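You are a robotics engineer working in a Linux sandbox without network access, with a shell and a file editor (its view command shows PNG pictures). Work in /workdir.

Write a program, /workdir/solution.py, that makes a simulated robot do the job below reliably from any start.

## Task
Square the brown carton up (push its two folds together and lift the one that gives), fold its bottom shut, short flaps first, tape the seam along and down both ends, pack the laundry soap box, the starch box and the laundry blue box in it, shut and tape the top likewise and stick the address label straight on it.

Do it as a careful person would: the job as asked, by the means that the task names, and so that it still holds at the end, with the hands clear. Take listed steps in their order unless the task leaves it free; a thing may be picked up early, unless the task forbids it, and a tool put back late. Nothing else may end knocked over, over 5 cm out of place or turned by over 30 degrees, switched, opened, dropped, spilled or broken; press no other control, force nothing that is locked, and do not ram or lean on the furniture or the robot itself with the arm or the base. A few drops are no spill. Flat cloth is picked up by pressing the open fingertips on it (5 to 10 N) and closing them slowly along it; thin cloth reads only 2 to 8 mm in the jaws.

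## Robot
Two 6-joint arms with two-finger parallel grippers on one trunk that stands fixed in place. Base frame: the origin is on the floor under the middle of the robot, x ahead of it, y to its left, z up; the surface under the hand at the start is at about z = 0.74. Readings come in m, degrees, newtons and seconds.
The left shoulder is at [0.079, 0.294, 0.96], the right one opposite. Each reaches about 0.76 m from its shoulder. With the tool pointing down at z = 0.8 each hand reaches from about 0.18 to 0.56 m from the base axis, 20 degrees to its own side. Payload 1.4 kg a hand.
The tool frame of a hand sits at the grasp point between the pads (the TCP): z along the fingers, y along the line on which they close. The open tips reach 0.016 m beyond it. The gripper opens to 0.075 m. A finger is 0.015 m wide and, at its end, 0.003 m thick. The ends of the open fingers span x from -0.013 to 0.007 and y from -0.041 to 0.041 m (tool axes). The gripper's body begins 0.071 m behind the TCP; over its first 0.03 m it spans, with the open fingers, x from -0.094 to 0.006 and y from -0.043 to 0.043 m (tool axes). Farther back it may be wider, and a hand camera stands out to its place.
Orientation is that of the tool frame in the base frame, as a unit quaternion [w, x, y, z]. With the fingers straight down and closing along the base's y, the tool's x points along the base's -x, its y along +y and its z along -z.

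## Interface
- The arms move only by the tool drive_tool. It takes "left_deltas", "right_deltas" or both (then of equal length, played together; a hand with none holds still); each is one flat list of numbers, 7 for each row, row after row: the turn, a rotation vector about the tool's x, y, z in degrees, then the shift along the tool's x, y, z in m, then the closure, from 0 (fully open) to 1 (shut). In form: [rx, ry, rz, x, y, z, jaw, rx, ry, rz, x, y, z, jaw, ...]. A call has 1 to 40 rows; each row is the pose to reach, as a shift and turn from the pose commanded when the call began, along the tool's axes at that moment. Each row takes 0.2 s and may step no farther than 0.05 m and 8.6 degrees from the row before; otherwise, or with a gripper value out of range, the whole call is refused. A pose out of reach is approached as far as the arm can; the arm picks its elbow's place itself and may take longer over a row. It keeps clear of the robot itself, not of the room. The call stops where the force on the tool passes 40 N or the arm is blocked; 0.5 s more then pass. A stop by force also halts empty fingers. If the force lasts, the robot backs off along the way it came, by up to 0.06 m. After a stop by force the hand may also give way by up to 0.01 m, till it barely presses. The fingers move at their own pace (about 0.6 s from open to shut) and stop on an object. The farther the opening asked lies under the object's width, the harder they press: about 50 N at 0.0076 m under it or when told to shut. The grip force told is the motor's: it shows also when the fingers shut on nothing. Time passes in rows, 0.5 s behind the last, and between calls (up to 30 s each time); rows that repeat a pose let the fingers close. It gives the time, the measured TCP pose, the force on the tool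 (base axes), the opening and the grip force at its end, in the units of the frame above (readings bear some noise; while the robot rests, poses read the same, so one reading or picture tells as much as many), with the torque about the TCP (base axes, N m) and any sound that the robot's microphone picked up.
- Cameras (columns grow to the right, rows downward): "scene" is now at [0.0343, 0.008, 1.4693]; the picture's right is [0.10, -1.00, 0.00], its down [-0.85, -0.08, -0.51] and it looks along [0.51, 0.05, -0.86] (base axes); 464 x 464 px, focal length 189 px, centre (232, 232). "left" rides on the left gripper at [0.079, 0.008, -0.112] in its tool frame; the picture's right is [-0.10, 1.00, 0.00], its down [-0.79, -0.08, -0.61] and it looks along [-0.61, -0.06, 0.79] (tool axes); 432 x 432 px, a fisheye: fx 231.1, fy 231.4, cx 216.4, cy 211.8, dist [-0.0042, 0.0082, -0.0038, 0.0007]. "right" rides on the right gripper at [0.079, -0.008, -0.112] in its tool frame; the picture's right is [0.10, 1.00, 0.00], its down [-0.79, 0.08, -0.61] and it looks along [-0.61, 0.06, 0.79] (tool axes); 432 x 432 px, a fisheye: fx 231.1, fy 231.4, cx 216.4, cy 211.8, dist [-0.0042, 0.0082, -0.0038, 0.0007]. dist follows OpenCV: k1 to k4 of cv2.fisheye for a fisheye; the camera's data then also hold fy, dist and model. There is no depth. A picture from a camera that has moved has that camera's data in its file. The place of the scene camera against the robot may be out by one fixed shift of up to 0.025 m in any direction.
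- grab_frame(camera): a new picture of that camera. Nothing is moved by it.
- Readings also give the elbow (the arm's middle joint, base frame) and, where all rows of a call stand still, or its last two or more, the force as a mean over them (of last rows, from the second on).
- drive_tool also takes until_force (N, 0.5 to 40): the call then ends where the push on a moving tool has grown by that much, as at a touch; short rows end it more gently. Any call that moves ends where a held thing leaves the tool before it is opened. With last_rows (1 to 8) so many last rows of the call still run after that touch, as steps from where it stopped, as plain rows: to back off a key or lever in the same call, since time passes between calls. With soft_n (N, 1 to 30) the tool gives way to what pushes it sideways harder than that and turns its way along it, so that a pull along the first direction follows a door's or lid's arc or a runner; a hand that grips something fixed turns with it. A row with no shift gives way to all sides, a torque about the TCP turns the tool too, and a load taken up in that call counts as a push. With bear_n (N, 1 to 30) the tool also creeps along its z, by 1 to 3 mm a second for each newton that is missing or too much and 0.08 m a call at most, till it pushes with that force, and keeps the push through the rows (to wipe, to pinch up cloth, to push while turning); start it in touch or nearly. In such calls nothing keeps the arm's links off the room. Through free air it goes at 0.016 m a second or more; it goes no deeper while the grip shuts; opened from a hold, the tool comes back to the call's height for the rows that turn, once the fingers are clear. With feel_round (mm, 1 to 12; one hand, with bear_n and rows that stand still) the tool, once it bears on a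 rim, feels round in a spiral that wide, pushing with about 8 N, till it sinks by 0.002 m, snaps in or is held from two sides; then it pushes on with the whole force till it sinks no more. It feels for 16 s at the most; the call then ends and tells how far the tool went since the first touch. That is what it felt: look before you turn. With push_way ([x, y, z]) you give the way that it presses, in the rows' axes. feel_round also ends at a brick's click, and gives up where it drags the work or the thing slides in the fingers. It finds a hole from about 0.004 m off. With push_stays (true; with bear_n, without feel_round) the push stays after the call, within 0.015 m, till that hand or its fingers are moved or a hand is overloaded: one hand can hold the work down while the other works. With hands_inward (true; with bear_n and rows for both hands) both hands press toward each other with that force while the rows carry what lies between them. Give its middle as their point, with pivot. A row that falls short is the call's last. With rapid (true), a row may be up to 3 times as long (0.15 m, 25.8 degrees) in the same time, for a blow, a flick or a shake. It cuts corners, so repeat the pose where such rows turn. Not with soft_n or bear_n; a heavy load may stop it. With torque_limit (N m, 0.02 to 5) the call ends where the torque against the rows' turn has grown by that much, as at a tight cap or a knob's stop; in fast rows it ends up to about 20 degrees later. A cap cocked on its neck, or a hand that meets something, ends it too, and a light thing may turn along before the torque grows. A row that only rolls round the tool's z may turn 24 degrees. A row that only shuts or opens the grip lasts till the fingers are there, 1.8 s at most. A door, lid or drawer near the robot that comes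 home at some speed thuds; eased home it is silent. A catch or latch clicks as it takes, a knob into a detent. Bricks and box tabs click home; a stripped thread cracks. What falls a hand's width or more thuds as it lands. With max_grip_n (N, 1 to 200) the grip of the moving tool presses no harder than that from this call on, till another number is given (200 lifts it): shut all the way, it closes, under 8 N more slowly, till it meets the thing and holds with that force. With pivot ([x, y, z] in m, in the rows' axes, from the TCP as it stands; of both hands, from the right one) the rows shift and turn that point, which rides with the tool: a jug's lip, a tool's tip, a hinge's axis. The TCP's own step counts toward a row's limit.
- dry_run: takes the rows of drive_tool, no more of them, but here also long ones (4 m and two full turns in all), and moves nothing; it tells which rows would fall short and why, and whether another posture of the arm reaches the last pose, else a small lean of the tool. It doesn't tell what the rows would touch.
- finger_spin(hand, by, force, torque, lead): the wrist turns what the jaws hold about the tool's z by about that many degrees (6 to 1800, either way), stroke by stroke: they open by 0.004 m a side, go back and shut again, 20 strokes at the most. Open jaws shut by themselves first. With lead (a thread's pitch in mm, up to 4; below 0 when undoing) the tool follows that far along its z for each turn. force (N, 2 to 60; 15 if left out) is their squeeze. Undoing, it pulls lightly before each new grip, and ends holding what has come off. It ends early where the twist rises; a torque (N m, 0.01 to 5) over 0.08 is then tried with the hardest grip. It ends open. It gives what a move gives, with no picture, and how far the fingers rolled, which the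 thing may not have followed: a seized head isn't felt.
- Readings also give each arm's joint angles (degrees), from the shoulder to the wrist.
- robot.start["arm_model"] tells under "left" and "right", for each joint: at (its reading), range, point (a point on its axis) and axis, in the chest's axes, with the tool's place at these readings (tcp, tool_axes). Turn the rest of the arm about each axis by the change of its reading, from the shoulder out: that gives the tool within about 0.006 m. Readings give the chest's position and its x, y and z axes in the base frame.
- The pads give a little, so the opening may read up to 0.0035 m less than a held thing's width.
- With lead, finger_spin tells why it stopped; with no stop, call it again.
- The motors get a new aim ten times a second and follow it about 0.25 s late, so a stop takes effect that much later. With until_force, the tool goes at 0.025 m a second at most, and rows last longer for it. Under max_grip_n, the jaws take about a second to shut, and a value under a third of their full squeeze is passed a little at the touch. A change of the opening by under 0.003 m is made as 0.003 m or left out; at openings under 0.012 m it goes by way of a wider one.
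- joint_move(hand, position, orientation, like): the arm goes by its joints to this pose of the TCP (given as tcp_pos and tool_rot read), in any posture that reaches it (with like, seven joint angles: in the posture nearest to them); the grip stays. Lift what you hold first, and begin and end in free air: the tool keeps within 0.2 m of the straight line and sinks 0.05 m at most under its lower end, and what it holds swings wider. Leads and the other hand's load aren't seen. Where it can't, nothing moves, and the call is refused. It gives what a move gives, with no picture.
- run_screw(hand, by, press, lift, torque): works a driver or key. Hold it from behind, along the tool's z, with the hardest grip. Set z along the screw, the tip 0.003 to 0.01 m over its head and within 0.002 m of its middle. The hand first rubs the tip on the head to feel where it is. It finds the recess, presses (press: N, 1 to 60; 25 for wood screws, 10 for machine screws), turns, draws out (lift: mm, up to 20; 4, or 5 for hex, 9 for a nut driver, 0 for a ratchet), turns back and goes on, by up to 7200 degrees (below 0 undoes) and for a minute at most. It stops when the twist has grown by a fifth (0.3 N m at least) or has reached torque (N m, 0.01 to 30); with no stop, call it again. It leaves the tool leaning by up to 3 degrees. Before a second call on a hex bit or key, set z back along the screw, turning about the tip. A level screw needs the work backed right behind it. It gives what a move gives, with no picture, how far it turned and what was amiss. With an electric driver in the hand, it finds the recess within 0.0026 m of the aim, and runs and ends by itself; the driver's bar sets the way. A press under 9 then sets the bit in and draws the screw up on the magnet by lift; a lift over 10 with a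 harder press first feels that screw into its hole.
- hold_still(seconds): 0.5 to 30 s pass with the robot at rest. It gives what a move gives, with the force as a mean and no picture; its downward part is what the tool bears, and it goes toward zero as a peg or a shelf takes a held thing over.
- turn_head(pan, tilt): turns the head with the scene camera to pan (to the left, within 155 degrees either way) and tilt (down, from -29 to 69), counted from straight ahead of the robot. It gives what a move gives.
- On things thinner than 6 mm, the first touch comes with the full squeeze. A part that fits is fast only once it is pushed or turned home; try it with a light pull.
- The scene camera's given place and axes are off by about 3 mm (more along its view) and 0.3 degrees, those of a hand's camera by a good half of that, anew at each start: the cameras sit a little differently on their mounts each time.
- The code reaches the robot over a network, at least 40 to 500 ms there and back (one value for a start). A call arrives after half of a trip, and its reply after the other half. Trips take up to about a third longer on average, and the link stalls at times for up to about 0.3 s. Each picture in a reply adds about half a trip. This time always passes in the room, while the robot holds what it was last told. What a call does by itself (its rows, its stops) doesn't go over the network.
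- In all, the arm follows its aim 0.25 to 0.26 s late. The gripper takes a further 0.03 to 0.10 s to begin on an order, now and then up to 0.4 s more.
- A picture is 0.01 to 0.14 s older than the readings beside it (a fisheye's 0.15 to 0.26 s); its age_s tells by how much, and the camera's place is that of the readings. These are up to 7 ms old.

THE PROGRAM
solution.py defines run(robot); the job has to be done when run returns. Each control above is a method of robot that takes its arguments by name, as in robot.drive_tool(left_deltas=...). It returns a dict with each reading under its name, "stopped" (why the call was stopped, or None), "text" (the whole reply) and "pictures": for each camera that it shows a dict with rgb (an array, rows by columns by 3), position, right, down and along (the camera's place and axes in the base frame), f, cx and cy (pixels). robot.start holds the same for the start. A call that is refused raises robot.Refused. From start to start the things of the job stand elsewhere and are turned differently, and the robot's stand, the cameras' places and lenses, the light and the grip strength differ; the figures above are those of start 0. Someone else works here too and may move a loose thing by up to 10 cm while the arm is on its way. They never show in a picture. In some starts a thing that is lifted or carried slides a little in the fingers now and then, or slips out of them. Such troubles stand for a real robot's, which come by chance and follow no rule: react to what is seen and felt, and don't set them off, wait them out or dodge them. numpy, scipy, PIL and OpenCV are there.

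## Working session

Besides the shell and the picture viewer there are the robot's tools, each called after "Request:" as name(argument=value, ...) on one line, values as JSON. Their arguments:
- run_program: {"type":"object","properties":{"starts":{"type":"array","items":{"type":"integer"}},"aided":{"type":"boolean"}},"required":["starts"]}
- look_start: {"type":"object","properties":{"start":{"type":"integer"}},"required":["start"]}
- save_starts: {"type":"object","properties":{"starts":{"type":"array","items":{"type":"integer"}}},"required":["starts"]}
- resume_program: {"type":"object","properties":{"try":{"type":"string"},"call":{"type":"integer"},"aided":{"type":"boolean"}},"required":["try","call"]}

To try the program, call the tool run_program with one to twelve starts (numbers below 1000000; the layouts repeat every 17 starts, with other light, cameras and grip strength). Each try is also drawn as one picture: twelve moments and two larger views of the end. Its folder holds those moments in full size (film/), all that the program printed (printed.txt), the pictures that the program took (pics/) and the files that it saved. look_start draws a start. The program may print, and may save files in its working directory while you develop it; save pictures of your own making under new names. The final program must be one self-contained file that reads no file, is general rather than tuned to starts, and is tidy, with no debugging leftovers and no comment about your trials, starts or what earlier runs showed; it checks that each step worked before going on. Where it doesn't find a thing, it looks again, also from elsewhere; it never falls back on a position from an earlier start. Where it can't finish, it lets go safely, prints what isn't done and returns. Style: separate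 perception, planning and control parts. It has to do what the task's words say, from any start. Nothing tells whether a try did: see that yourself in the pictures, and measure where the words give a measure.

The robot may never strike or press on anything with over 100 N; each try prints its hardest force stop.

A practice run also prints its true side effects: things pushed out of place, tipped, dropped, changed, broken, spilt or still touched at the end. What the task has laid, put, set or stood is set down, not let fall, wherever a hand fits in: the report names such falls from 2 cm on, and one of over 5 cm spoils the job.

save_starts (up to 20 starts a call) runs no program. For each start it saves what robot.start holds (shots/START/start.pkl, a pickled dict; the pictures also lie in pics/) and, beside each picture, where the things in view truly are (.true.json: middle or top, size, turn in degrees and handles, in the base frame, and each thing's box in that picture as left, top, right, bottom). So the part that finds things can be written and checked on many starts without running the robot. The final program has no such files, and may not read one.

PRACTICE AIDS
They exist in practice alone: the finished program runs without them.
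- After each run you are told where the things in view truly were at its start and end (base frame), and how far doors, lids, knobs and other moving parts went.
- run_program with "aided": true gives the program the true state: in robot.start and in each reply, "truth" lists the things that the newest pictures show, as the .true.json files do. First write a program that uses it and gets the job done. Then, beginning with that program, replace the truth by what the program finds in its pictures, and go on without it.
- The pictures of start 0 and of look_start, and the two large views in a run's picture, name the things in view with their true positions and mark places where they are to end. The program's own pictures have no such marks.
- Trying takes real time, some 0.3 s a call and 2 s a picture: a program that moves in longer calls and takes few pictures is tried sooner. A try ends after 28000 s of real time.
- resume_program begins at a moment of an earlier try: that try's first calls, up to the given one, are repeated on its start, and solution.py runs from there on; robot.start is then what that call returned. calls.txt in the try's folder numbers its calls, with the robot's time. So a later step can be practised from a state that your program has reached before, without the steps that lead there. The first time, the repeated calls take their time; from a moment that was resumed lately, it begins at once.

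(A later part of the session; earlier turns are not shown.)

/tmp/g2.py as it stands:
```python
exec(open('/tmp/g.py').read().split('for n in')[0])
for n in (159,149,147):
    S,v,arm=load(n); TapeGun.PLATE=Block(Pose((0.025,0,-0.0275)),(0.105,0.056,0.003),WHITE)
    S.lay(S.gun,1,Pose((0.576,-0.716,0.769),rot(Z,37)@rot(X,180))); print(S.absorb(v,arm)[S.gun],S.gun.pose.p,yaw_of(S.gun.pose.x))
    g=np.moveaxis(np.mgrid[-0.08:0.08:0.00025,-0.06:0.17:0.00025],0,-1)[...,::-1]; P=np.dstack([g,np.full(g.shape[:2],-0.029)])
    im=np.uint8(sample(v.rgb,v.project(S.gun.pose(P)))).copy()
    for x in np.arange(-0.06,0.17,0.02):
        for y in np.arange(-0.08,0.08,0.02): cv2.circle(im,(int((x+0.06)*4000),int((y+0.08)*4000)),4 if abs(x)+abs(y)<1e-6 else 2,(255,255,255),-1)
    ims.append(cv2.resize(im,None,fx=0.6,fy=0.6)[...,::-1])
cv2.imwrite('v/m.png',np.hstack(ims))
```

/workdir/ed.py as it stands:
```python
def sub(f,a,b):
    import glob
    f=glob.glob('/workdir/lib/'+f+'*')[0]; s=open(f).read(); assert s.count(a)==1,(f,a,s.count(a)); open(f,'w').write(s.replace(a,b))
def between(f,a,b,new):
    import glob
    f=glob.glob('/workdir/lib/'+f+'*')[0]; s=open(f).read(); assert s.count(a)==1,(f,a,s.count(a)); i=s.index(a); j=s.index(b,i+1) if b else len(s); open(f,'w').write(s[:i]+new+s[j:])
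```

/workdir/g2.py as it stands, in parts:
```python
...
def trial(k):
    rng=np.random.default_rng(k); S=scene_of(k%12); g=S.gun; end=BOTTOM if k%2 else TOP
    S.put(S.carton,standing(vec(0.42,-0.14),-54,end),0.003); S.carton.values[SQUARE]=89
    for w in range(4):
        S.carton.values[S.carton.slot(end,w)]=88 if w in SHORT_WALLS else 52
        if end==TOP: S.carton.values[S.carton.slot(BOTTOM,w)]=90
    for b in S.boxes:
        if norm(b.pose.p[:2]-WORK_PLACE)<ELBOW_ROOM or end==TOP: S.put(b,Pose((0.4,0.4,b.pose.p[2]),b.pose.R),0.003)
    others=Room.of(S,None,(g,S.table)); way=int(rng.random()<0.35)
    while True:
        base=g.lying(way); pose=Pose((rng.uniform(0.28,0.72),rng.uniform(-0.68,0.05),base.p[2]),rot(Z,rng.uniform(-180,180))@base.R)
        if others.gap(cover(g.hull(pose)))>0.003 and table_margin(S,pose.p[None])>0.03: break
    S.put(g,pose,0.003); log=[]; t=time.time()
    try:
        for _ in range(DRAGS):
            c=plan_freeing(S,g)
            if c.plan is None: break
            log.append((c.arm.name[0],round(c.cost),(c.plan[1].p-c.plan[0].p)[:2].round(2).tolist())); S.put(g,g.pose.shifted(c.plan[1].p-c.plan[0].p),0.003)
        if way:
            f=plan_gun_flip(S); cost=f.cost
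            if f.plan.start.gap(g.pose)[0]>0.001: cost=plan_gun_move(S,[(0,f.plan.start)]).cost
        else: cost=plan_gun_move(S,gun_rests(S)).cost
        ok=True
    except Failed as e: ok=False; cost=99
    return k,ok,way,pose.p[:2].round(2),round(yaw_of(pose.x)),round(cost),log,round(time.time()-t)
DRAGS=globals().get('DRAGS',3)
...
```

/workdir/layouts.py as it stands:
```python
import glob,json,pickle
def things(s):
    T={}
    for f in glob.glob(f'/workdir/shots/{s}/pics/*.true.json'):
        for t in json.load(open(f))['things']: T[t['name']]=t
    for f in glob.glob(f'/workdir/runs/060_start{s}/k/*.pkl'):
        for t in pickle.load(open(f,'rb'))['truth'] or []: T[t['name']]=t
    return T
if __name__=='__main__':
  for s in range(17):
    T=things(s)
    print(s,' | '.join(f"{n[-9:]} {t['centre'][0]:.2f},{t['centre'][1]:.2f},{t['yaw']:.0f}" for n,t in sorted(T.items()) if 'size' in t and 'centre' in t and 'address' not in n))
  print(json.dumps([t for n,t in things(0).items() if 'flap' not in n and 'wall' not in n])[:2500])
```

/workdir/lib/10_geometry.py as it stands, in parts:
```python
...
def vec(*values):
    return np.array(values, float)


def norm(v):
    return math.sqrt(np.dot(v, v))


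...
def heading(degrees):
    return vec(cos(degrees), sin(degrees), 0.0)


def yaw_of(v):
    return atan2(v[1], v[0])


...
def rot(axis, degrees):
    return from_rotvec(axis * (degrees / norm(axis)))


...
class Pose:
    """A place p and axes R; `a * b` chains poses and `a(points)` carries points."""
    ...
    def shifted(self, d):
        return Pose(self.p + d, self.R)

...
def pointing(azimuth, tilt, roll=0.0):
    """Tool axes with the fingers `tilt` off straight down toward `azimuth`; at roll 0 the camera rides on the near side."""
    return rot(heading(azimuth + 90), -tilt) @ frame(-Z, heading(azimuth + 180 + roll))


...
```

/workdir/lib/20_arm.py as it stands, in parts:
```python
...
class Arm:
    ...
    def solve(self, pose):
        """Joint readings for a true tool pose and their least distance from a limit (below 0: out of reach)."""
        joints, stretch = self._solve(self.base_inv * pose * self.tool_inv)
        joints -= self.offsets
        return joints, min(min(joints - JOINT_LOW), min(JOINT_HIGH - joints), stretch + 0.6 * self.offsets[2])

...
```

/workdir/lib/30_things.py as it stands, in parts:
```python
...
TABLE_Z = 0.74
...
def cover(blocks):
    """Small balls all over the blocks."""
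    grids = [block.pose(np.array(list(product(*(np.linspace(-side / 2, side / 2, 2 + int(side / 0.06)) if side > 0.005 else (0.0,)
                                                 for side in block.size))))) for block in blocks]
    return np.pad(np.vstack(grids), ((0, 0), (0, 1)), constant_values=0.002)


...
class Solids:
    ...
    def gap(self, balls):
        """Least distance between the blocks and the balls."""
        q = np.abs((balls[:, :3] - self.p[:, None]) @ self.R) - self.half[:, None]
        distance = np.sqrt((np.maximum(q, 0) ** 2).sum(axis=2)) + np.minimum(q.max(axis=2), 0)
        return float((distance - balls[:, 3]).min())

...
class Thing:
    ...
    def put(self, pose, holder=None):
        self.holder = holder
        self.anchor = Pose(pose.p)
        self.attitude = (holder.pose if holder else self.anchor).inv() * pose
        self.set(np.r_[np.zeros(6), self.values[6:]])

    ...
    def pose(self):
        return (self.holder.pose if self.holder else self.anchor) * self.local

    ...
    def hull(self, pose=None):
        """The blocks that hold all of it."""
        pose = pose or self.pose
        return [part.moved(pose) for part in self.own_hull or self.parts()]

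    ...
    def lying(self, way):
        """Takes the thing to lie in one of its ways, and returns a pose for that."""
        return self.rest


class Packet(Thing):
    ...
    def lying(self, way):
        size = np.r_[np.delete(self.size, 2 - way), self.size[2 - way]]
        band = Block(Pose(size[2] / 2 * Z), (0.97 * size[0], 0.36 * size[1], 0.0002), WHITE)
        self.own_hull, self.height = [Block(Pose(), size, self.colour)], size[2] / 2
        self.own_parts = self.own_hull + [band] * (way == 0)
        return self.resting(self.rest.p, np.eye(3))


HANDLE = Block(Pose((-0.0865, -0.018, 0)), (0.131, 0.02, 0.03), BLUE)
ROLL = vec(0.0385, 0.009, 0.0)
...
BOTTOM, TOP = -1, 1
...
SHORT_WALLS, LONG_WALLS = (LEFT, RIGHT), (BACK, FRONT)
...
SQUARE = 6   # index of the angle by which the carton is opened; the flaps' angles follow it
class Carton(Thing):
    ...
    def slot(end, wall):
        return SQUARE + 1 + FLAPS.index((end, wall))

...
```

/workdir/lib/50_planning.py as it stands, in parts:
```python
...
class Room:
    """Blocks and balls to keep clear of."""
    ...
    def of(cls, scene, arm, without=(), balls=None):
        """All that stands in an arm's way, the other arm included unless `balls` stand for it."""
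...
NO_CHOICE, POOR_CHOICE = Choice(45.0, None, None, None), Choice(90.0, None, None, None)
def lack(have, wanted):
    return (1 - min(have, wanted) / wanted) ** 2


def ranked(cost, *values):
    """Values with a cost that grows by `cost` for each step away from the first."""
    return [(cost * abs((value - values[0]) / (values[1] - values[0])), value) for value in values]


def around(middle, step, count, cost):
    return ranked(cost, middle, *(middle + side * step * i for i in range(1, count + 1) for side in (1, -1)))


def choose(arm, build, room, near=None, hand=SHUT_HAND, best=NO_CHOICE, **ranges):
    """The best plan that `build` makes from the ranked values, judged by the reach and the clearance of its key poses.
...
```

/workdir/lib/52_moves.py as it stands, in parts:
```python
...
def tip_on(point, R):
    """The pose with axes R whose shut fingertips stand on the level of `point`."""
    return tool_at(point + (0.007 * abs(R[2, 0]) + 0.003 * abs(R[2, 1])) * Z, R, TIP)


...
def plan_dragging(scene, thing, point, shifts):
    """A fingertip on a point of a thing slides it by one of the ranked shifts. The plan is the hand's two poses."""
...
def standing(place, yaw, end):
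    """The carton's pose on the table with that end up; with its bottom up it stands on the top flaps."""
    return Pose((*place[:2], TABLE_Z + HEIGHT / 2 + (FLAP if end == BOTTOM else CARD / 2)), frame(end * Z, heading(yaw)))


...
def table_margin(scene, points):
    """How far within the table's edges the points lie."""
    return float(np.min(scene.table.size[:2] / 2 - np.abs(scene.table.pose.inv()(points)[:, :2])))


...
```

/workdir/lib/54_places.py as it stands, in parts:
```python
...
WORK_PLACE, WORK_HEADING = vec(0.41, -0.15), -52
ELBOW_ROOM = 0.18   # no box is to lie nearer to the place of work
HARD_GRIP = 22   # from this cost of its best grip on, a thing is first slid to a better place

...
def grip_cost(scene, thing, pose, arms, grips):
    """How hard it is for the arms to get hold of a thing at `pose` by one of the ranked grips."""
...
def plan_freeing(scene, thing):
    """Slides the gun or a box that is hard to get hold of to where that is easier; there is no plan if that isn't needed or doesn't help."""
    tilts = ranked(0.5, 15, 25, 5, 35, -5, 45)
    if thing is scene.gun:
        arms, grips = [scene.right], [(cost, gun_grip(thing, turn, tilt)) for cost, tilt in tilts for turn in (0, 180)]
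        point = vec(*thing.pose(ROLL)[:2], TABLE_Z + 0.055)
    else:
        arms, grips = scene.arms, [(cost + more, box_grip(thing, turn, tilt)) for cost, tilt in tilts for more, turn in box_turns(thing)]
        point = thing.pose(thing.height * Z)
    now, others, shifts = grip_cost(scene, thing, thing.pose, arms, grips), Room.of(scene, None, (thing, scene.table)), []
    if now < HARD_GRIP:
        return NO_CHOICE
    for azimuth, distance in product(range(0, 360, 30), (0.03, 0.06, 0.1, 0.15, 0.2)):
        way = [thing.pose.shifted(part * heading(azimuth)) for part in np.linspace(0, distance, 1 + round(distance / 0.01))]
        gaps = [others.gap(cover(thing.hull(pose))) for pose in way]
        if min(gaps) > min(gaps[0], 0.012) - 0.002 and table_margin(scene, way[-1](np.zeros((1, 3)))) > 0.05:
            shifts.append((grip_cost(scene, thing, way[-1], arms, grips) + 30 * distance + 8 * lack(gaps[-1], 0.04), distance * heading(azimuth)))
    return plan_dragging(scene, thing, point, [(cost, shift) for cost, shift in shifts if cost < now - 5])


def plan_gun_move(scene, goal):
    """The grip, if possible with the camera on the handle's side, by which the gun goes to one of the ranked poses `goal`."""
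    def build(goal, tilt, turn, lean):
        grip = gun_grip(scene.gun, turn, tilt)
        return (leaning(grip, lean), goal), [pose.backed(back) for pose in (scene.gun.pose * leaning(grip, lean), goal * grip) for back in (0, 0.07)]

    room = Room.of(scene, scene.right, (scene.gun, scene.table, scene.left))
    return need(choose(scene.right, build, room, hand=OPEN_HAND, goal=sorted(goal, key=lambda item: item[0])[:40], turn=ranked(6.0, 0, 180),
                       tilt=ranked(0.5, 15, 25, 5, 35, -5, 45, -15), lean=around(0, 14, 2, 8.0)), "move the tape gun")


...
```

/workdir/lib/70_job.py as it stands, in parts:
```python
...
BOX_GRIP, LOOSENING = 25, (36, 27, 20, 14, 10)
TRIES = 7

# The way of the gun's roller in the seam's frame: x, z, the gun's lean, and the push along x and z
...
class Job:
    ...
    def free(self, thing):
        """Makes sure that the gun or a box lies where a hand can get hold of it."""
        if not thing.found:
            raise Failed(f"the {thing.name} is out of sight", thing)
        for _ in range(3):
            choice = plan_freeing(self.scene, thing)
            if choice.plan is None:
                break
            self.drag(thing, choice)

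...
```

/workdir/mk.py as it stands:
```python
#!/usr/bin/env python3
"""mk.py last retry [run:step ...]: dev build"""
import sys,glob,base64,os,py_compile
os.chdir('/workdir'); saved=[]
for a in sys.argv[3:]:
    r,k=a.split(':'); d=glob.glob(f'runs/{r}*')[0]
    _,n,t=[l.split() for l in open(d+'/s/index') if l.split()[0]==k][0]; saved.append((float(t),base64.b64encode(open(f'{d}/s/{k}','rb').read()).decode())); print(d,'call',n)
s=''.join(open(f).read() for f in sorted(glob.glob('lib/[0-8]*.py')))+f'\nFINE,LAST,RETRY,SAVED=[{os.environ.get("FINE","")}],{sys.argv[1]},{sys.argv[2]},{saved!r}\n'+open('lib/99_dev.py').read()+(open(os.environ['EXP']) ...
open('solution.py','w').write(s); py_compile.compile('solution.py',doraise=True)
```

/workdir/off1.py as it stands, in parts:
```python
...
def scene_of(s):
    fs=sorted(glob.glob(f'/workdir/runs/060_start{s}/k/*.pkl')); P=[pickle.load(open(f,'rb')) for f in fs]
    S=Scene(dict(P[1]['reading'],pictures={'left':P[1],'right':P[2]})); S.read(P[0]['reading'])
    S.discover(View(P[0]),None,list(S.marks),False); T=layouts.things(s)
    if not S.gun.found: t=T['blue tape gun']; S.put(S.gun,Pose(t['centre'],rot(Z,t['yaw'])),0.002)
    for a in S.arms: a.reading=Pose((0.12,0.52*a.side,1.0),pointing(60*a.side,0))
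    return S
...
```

```bash
cd /workdir; cat lib/50_planning.py; grep -n "def plan_dragging" -A40 lib/52_moves.py; grep -n "def tip_on" -A10 lib/*.py
```

```text
# ============================================================================
# Planning: free ways, and the choice among ways to do a thing
# ============================================================================

class Failed(Exception):
    """A step has gone wrong; `thing` is what is then in doubt."""

    def __init__(self, why, thing=None):
        super().__init__(why)
        self.thing = thing


TRUNK = [Block(Pose((0, 0, 0.7)), (0.335, 0.86, 0.325)), Block(Pose((-0.05, 0, 1.0)), (0.09, 0.09, 1.2))]
SHOULDERS = np.array([(0.06, 0.3 * side, z, radius) for side in (1, -1) for z, radius in ((0.88, 0.06), (0.93, 0.062), (0.985, 0.068))])
UNSEEN = Block(Pose((0.6, 0, 0.7)), (0.9, 2, 0.28))   # kept clear of until the table has been looked at
ARM_SWELL = 1.2   # the robot keeps its arms apart as if they were that much thicker
TIPS = 8   # so many of a hand's balls belong to its fingertips
CAMERA = 5   # and so many of the last to its camera
SHUT_HAND, OPEN_HAND = hand_balls(0), hand_balls(FULL_OPENING)


class Room:
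    """Blocks and balls to keep clear of."""

    def __init__(self, blocks, balls=None):
        self.solids, self.balls = Solids(blocks), balls
        self.swell = np.where(np.arange(len(balls)) < len(SHOULDERS), 1.0, ARM_SWELL) if balls is not None else None

    @classmethod
    def of(cls, scene, arm, without=(), balls=None):
        """All that stands in an arm's way, the other arm included unless `balls` stand for it."""
        things = [thing for thing in scene.things() if thing not in without and (arm is None or thing.holder is not arm)]
        body = (arm or scene.right).base * Pose(-(arm or scene.right).mount)
        blocks = [block.moved(body) for block in TRUNK] + [block for thing in things for block in thing.hull()]
        blocks += [scene.table or UNSEEN] * (scene.table not in without)
        others = [other.body() for other in scene.arms if arm not in (other, None) and other not in without]
        return cls(blocks, np.vstack([carried(body, SHOULDERS), *(others if balls is None else [balls])]))

    def gap(self, balls):
        gap = self.solids.gap(balls)
        if self.balls is None:
            return gap
        return min(gap, float((cdist(balls[:, :3], self.balls[:, :3]) - (balls[:, 3:] + self.balls[:, 3]) * self.swell).min()))


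def joint_line(a, b, step=4.0):
    return np.linspace(a, b, 2 + int(np.abs(b - a).max() / step))


def find_way(starts, goals, gap_at):
    """Postures from starts[0] to goals[0] between which the arm keeps well clear, or as clear as at the ends; or None.

    The further starts and goals are postures near them that are worth trying on the way.
    """
    ends = [(end, gap_at(end)) for end in (starts[0], goals[0])]

    def clear(a, b):
        line = joint_line(a, b, 3.0)
        line = [*line[np.argsort(np.abs(np.linspace(-1, 1, len(line))))], *joint_line(*line[:2], 0.5)[1:-1], *joint_line(*line[-2:], 0.5)[1:-1]]
        return all(gap_at(joints) >= min([wanted] + [gap - 0.002 + wanted / 30 * np.abs(joints - end).max() for end, gap in ends]) for joints in line)

    def shortened(way):
        if len(way) < 3:
            return way
        reach = next((index for index in range(len(way) - 1, 1, -1) if clear(way[0], way[index])), 1)
        return way[:1] + shortened(way[reach:])

    random = np.random.default_rng(0)
    low, high = np.maximum(np.minimum(starts[0], goals[0]) - 40, JOINT_LOW + 7), np.minimum(np.maximum(starts[0], goals[0]) + 40, JOINT_HIGH - 7)
    for wanted in (0.03, 0.018, 0.009):
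        trees = [[[end]] + [[end, via] for via in vias if clear(end, via)] for end, *vias in (starts, goals)]
        for out, back in sorted(product(*trees), key=lambda pair: len(pair[0]) + len(pair[1])):
            if clear(out[-1], back[-1]):
                return out + back[::-1]
        for attempt in range(250):
            own, other = trees[attempt % 2], trees[1 - attempt % 2]
            branch = own[random.integers(len(own))]
            toward = (other[0][0] - branch[-1]) * random.uniform(0, 0.6) * random.integers(2)
            via = np.clip(branch[-1] + toward + random.normal(vec(0, -10, -8, 0, 0, 0), min(8 + attempt / 5, 30)) * random.uniform(0.3, 1), low, high)
            if not clear(branch[-1], via):
                continue
            own.append(branch + [via])
            for rest in (other[0], min(other, key=lambda way: np.abs(way[-1] - via).max())):
                if clear(via, rest[-1]):
                    way = own[-1] + rest[::-1]
                    return shortened(way[::-1] if attempt % 2 else way)
    return None


def escapes(arm, pose):
    """Postures in which the hand has drawn back or risen from a pose."""
    solved = [arm.solve(arm.eased(away)) for away in (pose.backed(0.06), *(pose.shifted(up * Z) for up in (0.06, 0.13, 0.2)))]
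    return [joints for joints, margin in solved if margin > 0]


Choice = namedtuple("Choice", "cost arm plan values")
NO_CHOICE, POOR_CHOICE = Choice(45.0, None, None, None), Choice(90.0, None, None, None)


def lack(have, wanted):
    return (1 - min(have, wanted) / wanted) ** 2


def ranked(cost, *values):
    """Values with a cost that grows by `cost` for each step away from the first."""
    return [(cost * abs((value - values[0]) / (values[1] - values[0])), value) for value in values]


def around(middle, step, count, cost):
    return ranked(cost, middle, *(middle + side * step * i for i in range(1, count + 1) for side in (1, -1)))


def choose(arm, build, room, near=None, hand=SHUT_HAND, best=NO_CHOICE, **ranges):
    """The best plan that `build` makes from the ranked values, judged by the reach and the clearance of its key poses.

    `build` returns a plan and its key poses. `near` is what the fingertips may touch and the rest of the hand may come close to.
    """
    options = [(sum(cost for cost, _ in option), [value for _, value in option]) for option in product(*ranges.values())]
    for cost, values in sorted(options, key=lambda option: option[0]):
        if cost >= best.cost:
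            break
        values = dict(zip(ranges, values))
        plan, poses = build(**values)
        if plan is None:
            continue
        postures, margin = [], 99.0
        for pose in poses:
            joints, own_margin = arm.solve(pose)
            postures.append(joints)
            margin = min(margin, own_margin)
            if margin < 0:
                break
        cost += 14 * lack(margin, 15) + sum(25 * lack(np.abs(postures - barred).max(axis=1).min(), 20) for barred in arm.barred)
        if margin < 0 or cost >= best.cost:
            continue
        bodies = [arm.balls(joints, hand) for joints in postures]
        cost += 25 * lack(room.gap(np.vstack(bodies)), 0.025)
        if near and cost < best.cost:
            cost += 15 * lack(near.gap(np.vstack([body[TIPS:] for body in bodies])), 0.012)
        if cost < best.cost:
            best = Choice(cost, arm, plan, values)
    return best


def need(choice, what):
    if choice.plan is None:
        raise Failed(f"no hand can {what}")
    return choice


def body_at(arm, poses, hand=SHUT_HAND):
    return np.vstack([arm.balls(arm.solve(pose)[0], hand) for pose in poses])
92:def plan_dragging(scene, thing, point, shifts):
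93-    """A fingertip on a point of a thing slides it by one of the ranked shifts. The plan is the hand's two poses."""
94-    def build(shift, azimuth, tilt):
95-        pose = tip_on(point, pointing(azimuth, tilt))
96-        return (pose, pose.shifted(shift)), (pose, pose.shifted(0.04 * Z), pose.shifted(shift))
97-
98-    best = POOR_CHOICE
99-    for arm in scene.arms:
100-        best = choose(arm, build, Room.of(scene, arm, (thing, scene.table, *scene.arms)), best=best, shift=shifts,
101-                      azimuth=around(yaw_of(point - arm.mount), 20, 4, 0.3), tilt=ranked(0.5, 15, 25, 35))
102-    return best
103-
104-
105-def plan_flat_dragging(scene):
106-    """Slides the flat carton to where its folds are easier to get at."""
107-    carton, others, shifts = scene.carton, Room.of(scene, None, (scene.carton, scene.table)), []
108-    for shift in product(np.arange(-0.09, 0.04, 0.03), np.arange(-0.12, 0.07, 0.03), (0.0,)):
109-        goal = carton.pose.shifted(shift)
110-        behind_folds = carried(goal, np.array([(x, -0.03, 0, 0) for x in (LENGTH / 2 + 0.05, -LENGTH / 2 - WIDTH - 0.05)]))
111-        overhang = lack(table_margin(scene, cover(carton.blocks(goal))[:, :3]) + 0.06, 0.04)
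112-        shifts.append((swept_cost(scene, [goal]) + 25 * lack(others.gap(behind_folds), 0.08) + 25 * overhang + 30 * norm(shift), vec(*shift)))
113-    shifts = [(cost + squaring_cost(scene.imagine(carton.pose.shifted(shift), {}, carton.square)), shift)
114-              for cost, shift in sorted(shifts, key=lambda item: item[0])[:6]]
115-    return need(plan_dragging(scene, carton, carton.middle() + CARD * Z, shifts), "slide the flat carton")
116-
117-
118-def standing(place, yaw, end):
119-    """The carton's pose on the table with that end up; with its bottom up it stands on the top flaps."""
120-    return Pose((*place[:2], TABLE_Z + HEIGHT / 2 + (FLAP if end == BOTTOM else CARD / 2)), frame(end * Z, heading(yaw)))
121-
122-
123-def swept_cost(scene, poses):
124-    room = Room.of(scene, None, (scene.carton, scene.table))
125-    return 25 * lack(room.gap(np.vstack([cover(scene.carton.blocks(pose)) for pose in poses])), 0.02)
126-
127-
128-def pinch(skew, camera, along, height):
129-    """The tool in a flap's frame as it pinches the flap: from the free edge at `skew` 0, from an end at 90."""
130-    return tool_at(vec(along, 0, height), rot(Y, skew) @ frame(-Z, camera * X), vec(0, 0, 0.012))
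131-
132-
lib/52_moves.py:8:def tip_on(point, R):
lib/52_moves.py-9-    """The pose with axes R whose shut fingertips stand on the level of `point`."""
lib/52_moves.py-10-    return tool_at(point + (0.007 * abs(R[2, 0]) + 0.003 * abs(R[2, 1])) * Z, R, TIP)
lib/52_moves.py-11-
lib/52_moves.py-12-
lib/52_moves.py-13-TIP_CORNERS = TIP + np.array(list(product((-0.007, 0.007), (-0.003, 0.003), (0.0,))))
lib/52_moves.py-14-
lib/52_moves.py-15-
lib/52_moves.py-16-OPENED = 10   # below this angle the carton counts as flat
lib/52_moves.py-17-OVERBEND = 137   # the carton is pushed so far past square that it springs back to square
lib/52_moves.py-18-STRADDLE = 0.036   # the opening with which the right hand straddles the raised fold
```

```bash
cd /workdir; cp -r lib old/lib_108; cat > e_.py <<'EOF'
from ed import *
between('54','    now, others, shifts = grip_cost(scene, thing, thing.pose, arms, grips)','def plan_gun_move','''
    def far(pose):
        return 120 * max(0, min(norm((pose * grips[0][1]).p[:2] - arm.mount[:2]) for arm in arms) - 0.42)

    now, others, shifts = grip_cost(scene, thing, thing.pose, arms, grips), Room.of(scene, None, (thing, scene.table)), []
    if now < HARD_GRIP:
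        return NO_CHOICE
    for azimuth, distance in product(range(0, 360, 30), (0.03, 0.06, 0.1, 0.15, 0.2, 0.27)):
        way = [thing.pose.shifted(part * heading(azimuth)) for part in np.linspace(0, distance, 1 + round(distance / 0.01))]
        gaps = [others.gap(cover(thing.hull(pose))) for pose in way]
        if min(gaps) > min(gaps[0], 0.012) - 0.002 and table_margin(scene, way[-1](np.zeros((1, 3)))) > 0.05:
            cost = grip_cost(scene, thing, way[-1], arms, grips) + far(way[-1]) + 30 * distance + 8 * lack(gaps[-1], 0.04)
            shifts.append((cost, distance * heading(azimuth)))
    return plan_dragging(scene, thing, point, [(cost, shift) for cost, shift in shifts if cost < now + far(thing.pose) - 5])


''')
sub('70','        for _ in range(3):\n            choice = plan_freeing','        for _ in range(DRAGS):\n            choice = plan_freeing')
sub('70','TRIES = 7\n','TRIES, DRAGS = 7, 4\n')
EOF
python3 e_.py; cat lib.py | head -20; ./mk.py 2 0; time OMP_NUM_THREADS=1 N=16 P=2 python3 g2.py 120
```

```text
import glob,pickle
for f in sorted(glob.glob('/workdir/src/[0-8]*.py')): exec(open(f).read())
np.set_printoptions(precision=4,suppress=True,linewidth=200)
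def load(f):
    d=pickle.load(open(f,'rb')); v=View(d); v.truth={t['name']:t for t in d.get('truth') or []}; v.reading=d.get('reading'); v.name=f; return v
def rectify(v,origin,ax,ay,w,h,res=0.001):
    gx,gy=np.meshgrid(np.arange(-w/2,w/2,res)+res/2,np.arange(-h/2,h/2,res)+res/2)
    P=origin+gx[...,None]*ax+gy[...,None]*ay
    u=v.project(P).astype(np.float32)
    return cv2.remap(v.rgb,u[...,0],u[...,1],cv2.INTER_CUBIC)
def save(name,rgb): cv2.imwrite('/workdir/v/'+name+'.png',np.ascontiguousarray(rgb[...,::-1]))
def grid(ims,cols):
    H=max(i.shape[0] for i in ims);W=max(i.shape[1] for i in ims)
    ims=[np.pad(i,((0,H-i.shape[0]),(0,W-i.shape[1]),(0,0))) for i in ims]
    while len(ims)%cols: ims.append(ims[0]*0)
    return np.vstack([np.hstack(ims[i:i+cols]) for i in range(0,len(ims),cols)])
ok 106 of 120 cost>30 0 dragged 27 max t 3
1 False 0 [ 0.7  -0.57] 162 99 [] 1
8 False 1 [ 0.71 -0.45] 104 99 [] 0
12 False 1 [ 0.7  -0.54] -115 99 [] 1
14 False 0 [ 0.61 -0.63] 53 99 [] 1
19 False 0 [ 0.42 -0.16] 101 99 [] 3
38 False 0 [ 0.69 -0.65] 121 99 [] 1
55 False 0 [ 0.66 -0.52] -97 99 [] 1
58 False 1 [ 0.67 -0.5 ] -105 99 [] 1
75 False 1 [0.34 0.04] 178 99 [] 1
78 False 0 [ 0.68 -0.3 ] 121 99 [] 1
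86 False 0 [0.45 0.02] 44 99 [] 2
90 False 0 [ 0.65 -0.63] 149 99 [] 1
91 False 1 [ 0.49 -0.28] -105 99 [] 1
114 False 0 [ 0.55 -0.21] -23 99 [] 2
real	1m33.489s
user	3m1.600s
sys	0m2.435s
```

```bash
cd /workdir; head -5 off1.py; cat > g3.py <<'EOF'
from g2 import *
def setup(k):
    rng=np.random.default_rng(k); S=scene_of(k%12); g=S.gun; end=BOTTOM if k%2 else TOP
    S.put(S.carton,standing(vec(0.42,-0.14),-54,end),0.003); S.carton.values[SQUARE]=89
    for w in range(4):
        S.carton.values[S.carton.slot(end,w)]=88 if w in SHORT_WALLS else 52
        if end==TOP: S.carton.values[S.carton.slot(BOTTOM,w)]=90
    for b in S.boxes:
        if norm(b.pose.p[:2]-WORK_PLACE)<ELBOW_ROOM or end==TOP: S.put(b,Pose((0.4,0.4,b.pose.p[2]),b.pose.R),0.003)
    others=Room.of(S,None,(g,S.table)); way=int(rng.random()<0.35)
    while True:
        base=g.lying(way); pose=Pose((rng.uniform(0.28,0.72),rng.uniform(-0.68,0.05),base.p[2]),rot(Z,rng.uniform(-180,180))@base.R)
        if others.gap(cover(g.hull(pose)))>0.003 and table_margin(S,pose.p[None])>0.03: break
    S.put(g,pose,0.003); return S
for k in map(int,sys.argv[1:]):
    S=setup(k); g=S.gun; p=vec(*g.pose(ROLL)[:2],TABLE_Z+0.055)
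    print(k,g.way,g.pose.p.round(3),'roll',p.round(3),'handle',g.pose(HANDLE.pose.p).round(3),'d',round(norm(p[:2]-S.right.mount[:2]),3),[(tl,round(S.right.solve(tip_on(p,pointing(yaw_of(p-S.right.mount),tl)))[1])) for tl in (15,25,35,45,55,65)], 'table', round(table_margin(S,g.pose.p[None]),3))
print(ROLL,HANDLE.pose.p,HANDLE.size,S.right.mount)
EOF
python3 g3.py 1 8 12 14 38 55 58 78 90 91 114 75 86; grep -n "class Gun" -A45 lib/30_things.py; grep -n "^ROLL\|^HANDLE\|^ROLLER" lib/*.py
```

```text
from dev import *
import layouts
def scene_of(s):
    fs=sorted(glob.glob(f'/workdir/runs/060_start{s}/k/*.pkl')); P=[pickle.load(open(f,'rb')) for f in fs]
    S=Scene(dict(P[1]['reading'],pictures={'left':P[1],'right':P[2]})); S.read(P[0]['reading'])
1 0 [ 0.698 -0.575  0.769] roll [ 0.659 -0.571  0.795] handle [ 0.786 -0.585  0.769] d 0.657 [(15, -108), (25, -62), (35, -18), (45, 23), (55, 59), (65, 61)] table 0.268
8 1 [ 0.714 -0.447  0.767] roll [ 0.714 -0.408  0.795] handle [ 0.718 -0.535  0.761] d 0.663 [(15, -113), (25, -68), (35, -24), (45, 18), (55, 55), (65, 60)] table 0.292
12 1 [ 0.697 -0.542  0.767] roll [ 0.672 -0.573  0.795] handle [ 0.75  -0.472  0.761] d 0.67 [(15, -120), (25, -75), (35, -31), (45, 11), (55, 47), (65, 58)] table 0.3
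14 0 [ 0.608 -0.634  0.769] roll [ 0.624 -0.597  0.795] handle [ 0.571 -0.713  0.769] d 0.638 [(15, -89), (25, -43), (35, 1), (45, 42), (55, 63), (65, 58)] table 0.276
38 0 [ 0.69  -0.651  0.769] roll [ 0.663 -0.623  0.795] handle [ 0.75  -0.716  0.769] d 0.684 [(15, -134), (25, -89), (35, -45), (45, -3), (55, 34), (65, 55)] table 0.35
55 0 [ 0.663 -0.521  0.769] roll [ 0.667 -0.56   0.795] handle [ 0.656 -0.433  0.769] d 0.661 [(15, -111), (25, -66), (35, -21), (45, 20), (55, 57), (65, 60)] table 0.292
58 1 [ 0.667 -0.503  0.767] roll [ 0.649 -0.537  0.795] handle [ 0.707 -0.424  0.761] d 0.635 [(15, -85), (25, -40), (35, 4), (45, 46), (55, 64), (65, 58)] table 0.203
78 0 [ 0.683 -0.302  0.769] roll [ 0.655 -0.274  0.795] handle [ 0.743 -0.366  0.769] d 0.596 [(15, -47), (25, -2), (35, 43), (45, 68), (55, 71), (65, 51)] table 0.267
90 0 [ 0.646 -0.634  0.769] roll [ 0.609 -0.622  0.795] handle [ 0.73  -0.663  0.769] d 0.636 [(15, -87), (25, -42), (35, 3), (45, 44), (55, 63), (65, 58)] table 0.282
91 1 [ 0.49  -0.28   0.767] roll [ 0.471 -0.315  0.795] handle [ 0.529 -0.201  0.761] d 0.411 [(15, 56), (25, 62), (35, 50), (45, 38), (55, 29), (65, 22)] table 0.248
114 0 [ 0.548 -0.209  0.769] roll [ 0.587 -0.216  0.795] handle [ 0.461 -0.191  0.769] d 0.533 [(15, 15), (25, 55), (35, 75), (45, 72), (55, 60), (65, 41)] table 0.306
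75 1 [0.341 0.04  0.767] roll [0.303 0.05  0.795] handle [0.427 0.018 0.761] d 0.426 [(15, 54), (25, 66), (35, 54), (45, 42), (55, 32), (65, 25)] table 0.099
86 0 [0.448 0.02  0.769] roll [0.47  0.053 0.795] handle [ 0.399 -0.053  0.769] d 0.541 [(15, 7), (25, 52), (35, 74), (45, 74), (55, 63), (65, 42)] table 0.111
[0.038 0.009 0.   ] [-0.086 -0.018  0.   ] [0.131 0.02  0.03 ] [ 0.06 -0.3   0.96]
lib/30_things.py:139:HANDLE = Block(Pose((-0.0865, -0.018, 0)), (0.131, 0.02, 0.03), BLUE)
lib/30_things.py:140:ROLL = vec(0.0385, 0.009, 0.0)
lib/30_things.py:141:ROLLER = vec(0.141, -0.050, 0.0)
```

```bash
cd /workdir; grep -n "def pointing" -A8 lib/*.py; grep -n "def hand_balls" -A16 lib/20_arm.py; sed -n 135,185p lib/30_things.py
```

```text
lib/10_geometry.py:139:def pointing(azimuth, tilt, roll=0.0):
lib/10_geometry.py-140-    """Tool axes with the fingers `tilt` off straight down toward `azimuth`; at roll 0 the camera rides on the near side."""
lib/10_geometry.py-141-    return rot(heading(azimuth + 90), -tilt) @ frame(-Z, heading(azimuth + 180 + roll))
lib/10_geometry.py-142-
lib/10_geometry.py-143-
lib/10_geometry.py-144-def tool_at(point, R, spot):
lib/10_geometry.py-145-    """The tool pose with axes R that has its own point `spot` at `point`."""
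lib/10_geometry.py-146-    return Pose(point - R @ spot, R)
16:def hand_balls(opening):
17-    """Balls (x, y, z, radius in tool axes) that cover a hand, from the fingertips up."""
18-    balls = []
19-    for z, back, thickness in ((0.0145, -0.007, 0.003), (0.002, -0.018, 0.006), (-0.011, -0.03, 0.009), (-0.024, -0.043, 0.013),
20-                               (-0.037, -0.057, 0.017), (-0.049, -0.076, 0.021), (-0.061, -0.094, 0.024)):
21-        for x in np.linspace(0.008 - thickness / 2, back + thickness / 2, 2 + int(-back / 0.024)):
22-            balls += [(x, side * (opening + thickness) / 2, z, thickness / 2 + 0.001) for side in (-1, 1)]
23-    balls += [(x, y, -0.083, 0.014) for x in np.linspace(-0.082, -0.006, 4) for y in np.linspace(-0.032, 0.032, 4)]
24-    balls += [(-0.078, 0, -0.1, 0.018)] + [(-0.042, 0, z, 0.031) for z in np.linspace(-0.11, -0.19, 4)]
25-    balls += [(x, 0, -0.12, 0.010) for x in (0.0, 0.02, 0.04, 0.06)] + [(0.086, 0, -0.121, 0.024)]
26-    return np.array(balls)
27-
28-
29-def carried(pose, balls):
30-    return np.column_stack([pose(balls[:, :3]), balls[:, 3]])
31-
32-
        self.own_parts = self.own_hull + [band] * (way == 0)
        return self.resting(self.rest.p, np.eye(3))


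HANDLE = Block(Pose((-0.0865, -0.018, 0)), (0.131, 0.02, 0.03), BLUE)
ROLL = vec(0.0385, 0.009, 0.0)
ROLLER = vec(0.141, -0.050, 0.0)
LABEL = Block(Pose((0, -0.026, 0.0378)), (0.076, 0.114, 0.0005), WHITE)
LABEL_AREA = LABEL.size[0] * LABEL.size[1]


class TapeGun(Thing):
    """Its x goes from the handle to the roller, and its z from the side plate, on which it should lie, along the roll's axis."""

    WAYS = 4
    UPRIGHT, OVERTURNED = 0, 1   # in the other ways it stands on an edge
    STANDS = ((0.029, 0, 0), (0.027, 4, 180), (0.048, 21, -90), (0.045, 6.6, 90))   # for each way its height, pitch and roll
    PLATE = [Block(Pose((0.015, -0.008, -0.0275)), (0.11, 0.06, 0.003), STEEL),
             Block(Pose((0.087, -0.026, -0.0275), rot(Z, -32)), (0.085, 0.034, 0.003), STEEL)]

    def __init__(self):
        parts = [HANDLE, Block(Pose(ROLLER), (0.02, 0.02, 0.052)), *disc(ROLL, 0.0532, 0.05, ORANGE, 8), *disc(ROLL, 0.0364, 0.051, BLUE, 6)]
        hull = [HANDLE, Block(Pose((0.07, -0.035, 0)), (0.166, 0.054, 0.058)), *disc(ROLL, 0.054, 0.058, ORANGE, 4)]
        super().__init__("tape gun", parts, 0.029, 360, hull, 5.3)
        self.way = self.UPRIGHT

    def parts(self):
        return self.own_parts + self.PLATE * (self.way != self.UPRIGHT)

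    def lying(self, way):
        self.way, (height, pitch, roll) = way, self.STANDS[way]
        return Pose((*self.rest.p[:2], TABLE_Z + height), rot(Y, -pitch) @ rot(X, roll))


def label_feeder():
    return Thing("label feeder", [Block(Pose((0, 0.004, -0.001)), (0.118, 0.107, 0.073)), LABEL], 0.0375, 360)


def leaflet():
    return Thing("leaflet", [Block(Pose(R=rot(X, -30)), (0.422, 0.001, 0.302), WHITE)], 0.135, 360)


LENGTH, WIDTH, HEIGHT = 0.200, 0.140, 0.096   # between the creases
CARD, FLAP = 0.004, 0.072
BOTTOM, TOP = -1, 1
LEFT, BACK, RIGHT, FRONT = range(4)
SHORT_WALLS, LONG_WALLS = (LEFT, RIGHT), (BACK, FRONT)
FLAPS = list(product((BOTTOM, TOP), range(4)))
FLAT = 2   # the angle of the flat carton
SQUARE = 6   # index of the angle by which the carton is opened; the flaps' angles follow it
```

```bash
cd /workdir; cat > e_.py <<'EOF'
from ed import *
sub('52','''        best = choose(arm, build, Room.of(scene, arm, (thing, scene.table, *scene.arms)), best=best, shift=shifts,
                      azimuth=around(yaw_of(point - arm.mount), 20, 4, 0.3), tilt=ranked(0.5, 15, 25, 35))''',
'''        best = choose(arm, build, Room.of(scene, arm, (thing, scene.table, *scene.arms)), Room([scene.table]), best=best, shift=shifts,
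                      azimuth=around(yaw_of(point - arm.mount), 20, 4, 0.3), tilt=ranked(0.5, 15, 25, 35) + [(6, 45), (12, 53)])''')
EOF
python3 e_.py; time OMP_NUM_THREADS=1 N=16 P=2 python3 g2.py 120; python3 g1.py | sed -n 8,10p; grep -n "" runs/104_start63/printed.txt | head -20; sed -n 205,240p runs/104_start63/calls.txt | cut -c1-150
```

```text
ok 113 of 120 cost>30 0 dragged 38 max t 3
8 False 1 [ 0.71 -0.45] 104 99 [] 1
19 False 0 [ 0.42 -0.16] 101 99 [] 3
75 False 1 [0.34 0.04] 178 99 [] 1
78 False 0 [ 0.68 -0.3 ] 121 99 [] 1
86 False 0 [0.45 0.02] 44 99 [] 2
91 False 1 [ 0.49 -0.28] -105 99 [] 1
114 False 0 [ 0.55 -0.21] -23 99 [] 2
[ 0.286 -0.975] [1.009 0.42 ] [ 0.635 -0.405  0.769] [ 0.733 -0.487  0.769]
9.600000000000001 {'shift': array([-0.27,  0.  ,  0.  ]), 'azimuth': -10.34868408799547, 'tilt': 35} 0.4592008590698242
now 45.0
1:Mishap: a move was stopped in row 18 (right hand): the held thing left the tool; the commanded pose is now the measured one
2:Mishap: no hand can move the tape gun
3:Mishap: no hand can move the tape gun
4:Mishap: no hand can move the tape gun
5:Mishap: no hand can move the tape gun
6:Mishap: no hand can move the tape gun
7:Mishap: no hand can move the tape gun
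8:Could not tape the bottom: no hand can move the tape gun.
9:Mishap: no hand can move the tape gun
10:Mishap: no hand can move the tape gun
11:Mishap: no hand can move the tape gun
12:Mishap: no hand can move the tape gun
13:Mishap: no hand can move the tape gun
14:Mishap: no hand can move the tape gun
15:Mishap: no hand can move the tape gun
16:While clearing up: no hand can move the tape gun
17:Not done: tape the bottom; lay the carton over; stand the carton top up; pack the laundry soap box; pack the starch box; pack the laundry blue box; fold a short flap of the top; fold a short flap of the top; fold the long flaps of the top; tape the top; take the label; stick the label on; press the label down; put the tape gun back.
205 433.9 s drive_tool
real	1m41.934s
user	3m16.712s
sys	0m3.181s
```

```bash
cd /workdir; cat > e_.py <<'EOF'
from ed import *
sub('54','''        return 120 * max(0, min(norm((pose * grips[0][1]).p[:2] - arm.mount[:2]) for arm in arms) - 0.42)''',
'''        return 80 * max(0, min(norm(pose.p[:2] - HANDY_PLACE * (1, arm.side)) for arm in arms) - 0.1)''')
sub('54','''HARD_GRIP = 22 ''','''HANDY_PLACE = vec(0.4, 0.5)   # there, on its own side, a hand has room and reaches well
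HARD_GRIP = 22 ''')
EOF
python3 e_.py; time OMP_NUM_THREADS=1 N=16 P=2 python3 g2.py 120; python3 g1.py | sed -n 8,10p; tail -22 runs/104_start63/calls.txt | cut -c1-150; ls runs/104_start63/pics | tail -30 | tr '\n' ' '
```

```text
ok 113 of 120 cost>30 0 dragged 38 max t 3
8 False 1 [ 0.71 -0.45] 104 99 [] 1
19 False 0 [ 0.42 -0.16] 101 99 [] 3
75 False 1 [0.34 0.04] 178 99 [] 1
78 False 0 [ 0.68 -0.3 ] 121 99 [] 1
86 False 0 [0.45 0.02] 44 99 [] 2
91 False 1 [ 0.49 -0.28] -105 99 [] 1
114 False 0 [ 0.55 -0.21] -23 99 [] 2
[ 0.286 -0.975] [1.009 0.42 ] [ 0.635 -0.405  0.769] [ 0.733 -0.487  0.769]
9.600000000000001 {'shift': array([-0.27,  0.  ,  0.  ]), 'azimuth': -10.34868408799547, 'tilt': 35} 0.4218311309814453
now 45.0
184 378.8 s grab_frame
185 385.8 s drive_tool
186 387.8 s hold_still
187 387.9 s grab_frame
188 391.1 s drive_tool
189 391.3 s grab_frame
190 397.6 s drive_tool
191 399.6 s hold_still
192 399.8 s grab_frame
193 402.9 s drive_tool
194 403.1 s grab_frame
195 409.8 s drive_tool
196 411.8 s hold_still
197 412.0 s grab_frame
198 415.1 s drive_tool
199 415.2 s grab_frame
200 422.0 s drive_tool
201 423.9 s hold_still
202 424.1 s grab_frame
203 427.2 s drive_tool
204 427.4 s grab_frame
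205 433.9 s drive_tool
200_right.json 200_right.png 203_scene.json 203_scene.png 205_right.json 205_right.png 208_scene.json 208_scene.png 210_right.json 210_right.png 213_scene.json 213_scene.png 215_right.json 215_right.png 218_scene.json 218_scene.png 220_right.json 220_right.png 223_scene.json 223_scene.png 225_right.json 225_right.png 228_scene.json 228_scene.png 230_right.json 230_right.png 233_scene.json 233_scene.png 235_right.json 235_right.png 
real	1m41.489s
user	3m16.509s
sys	0m2.617s
```

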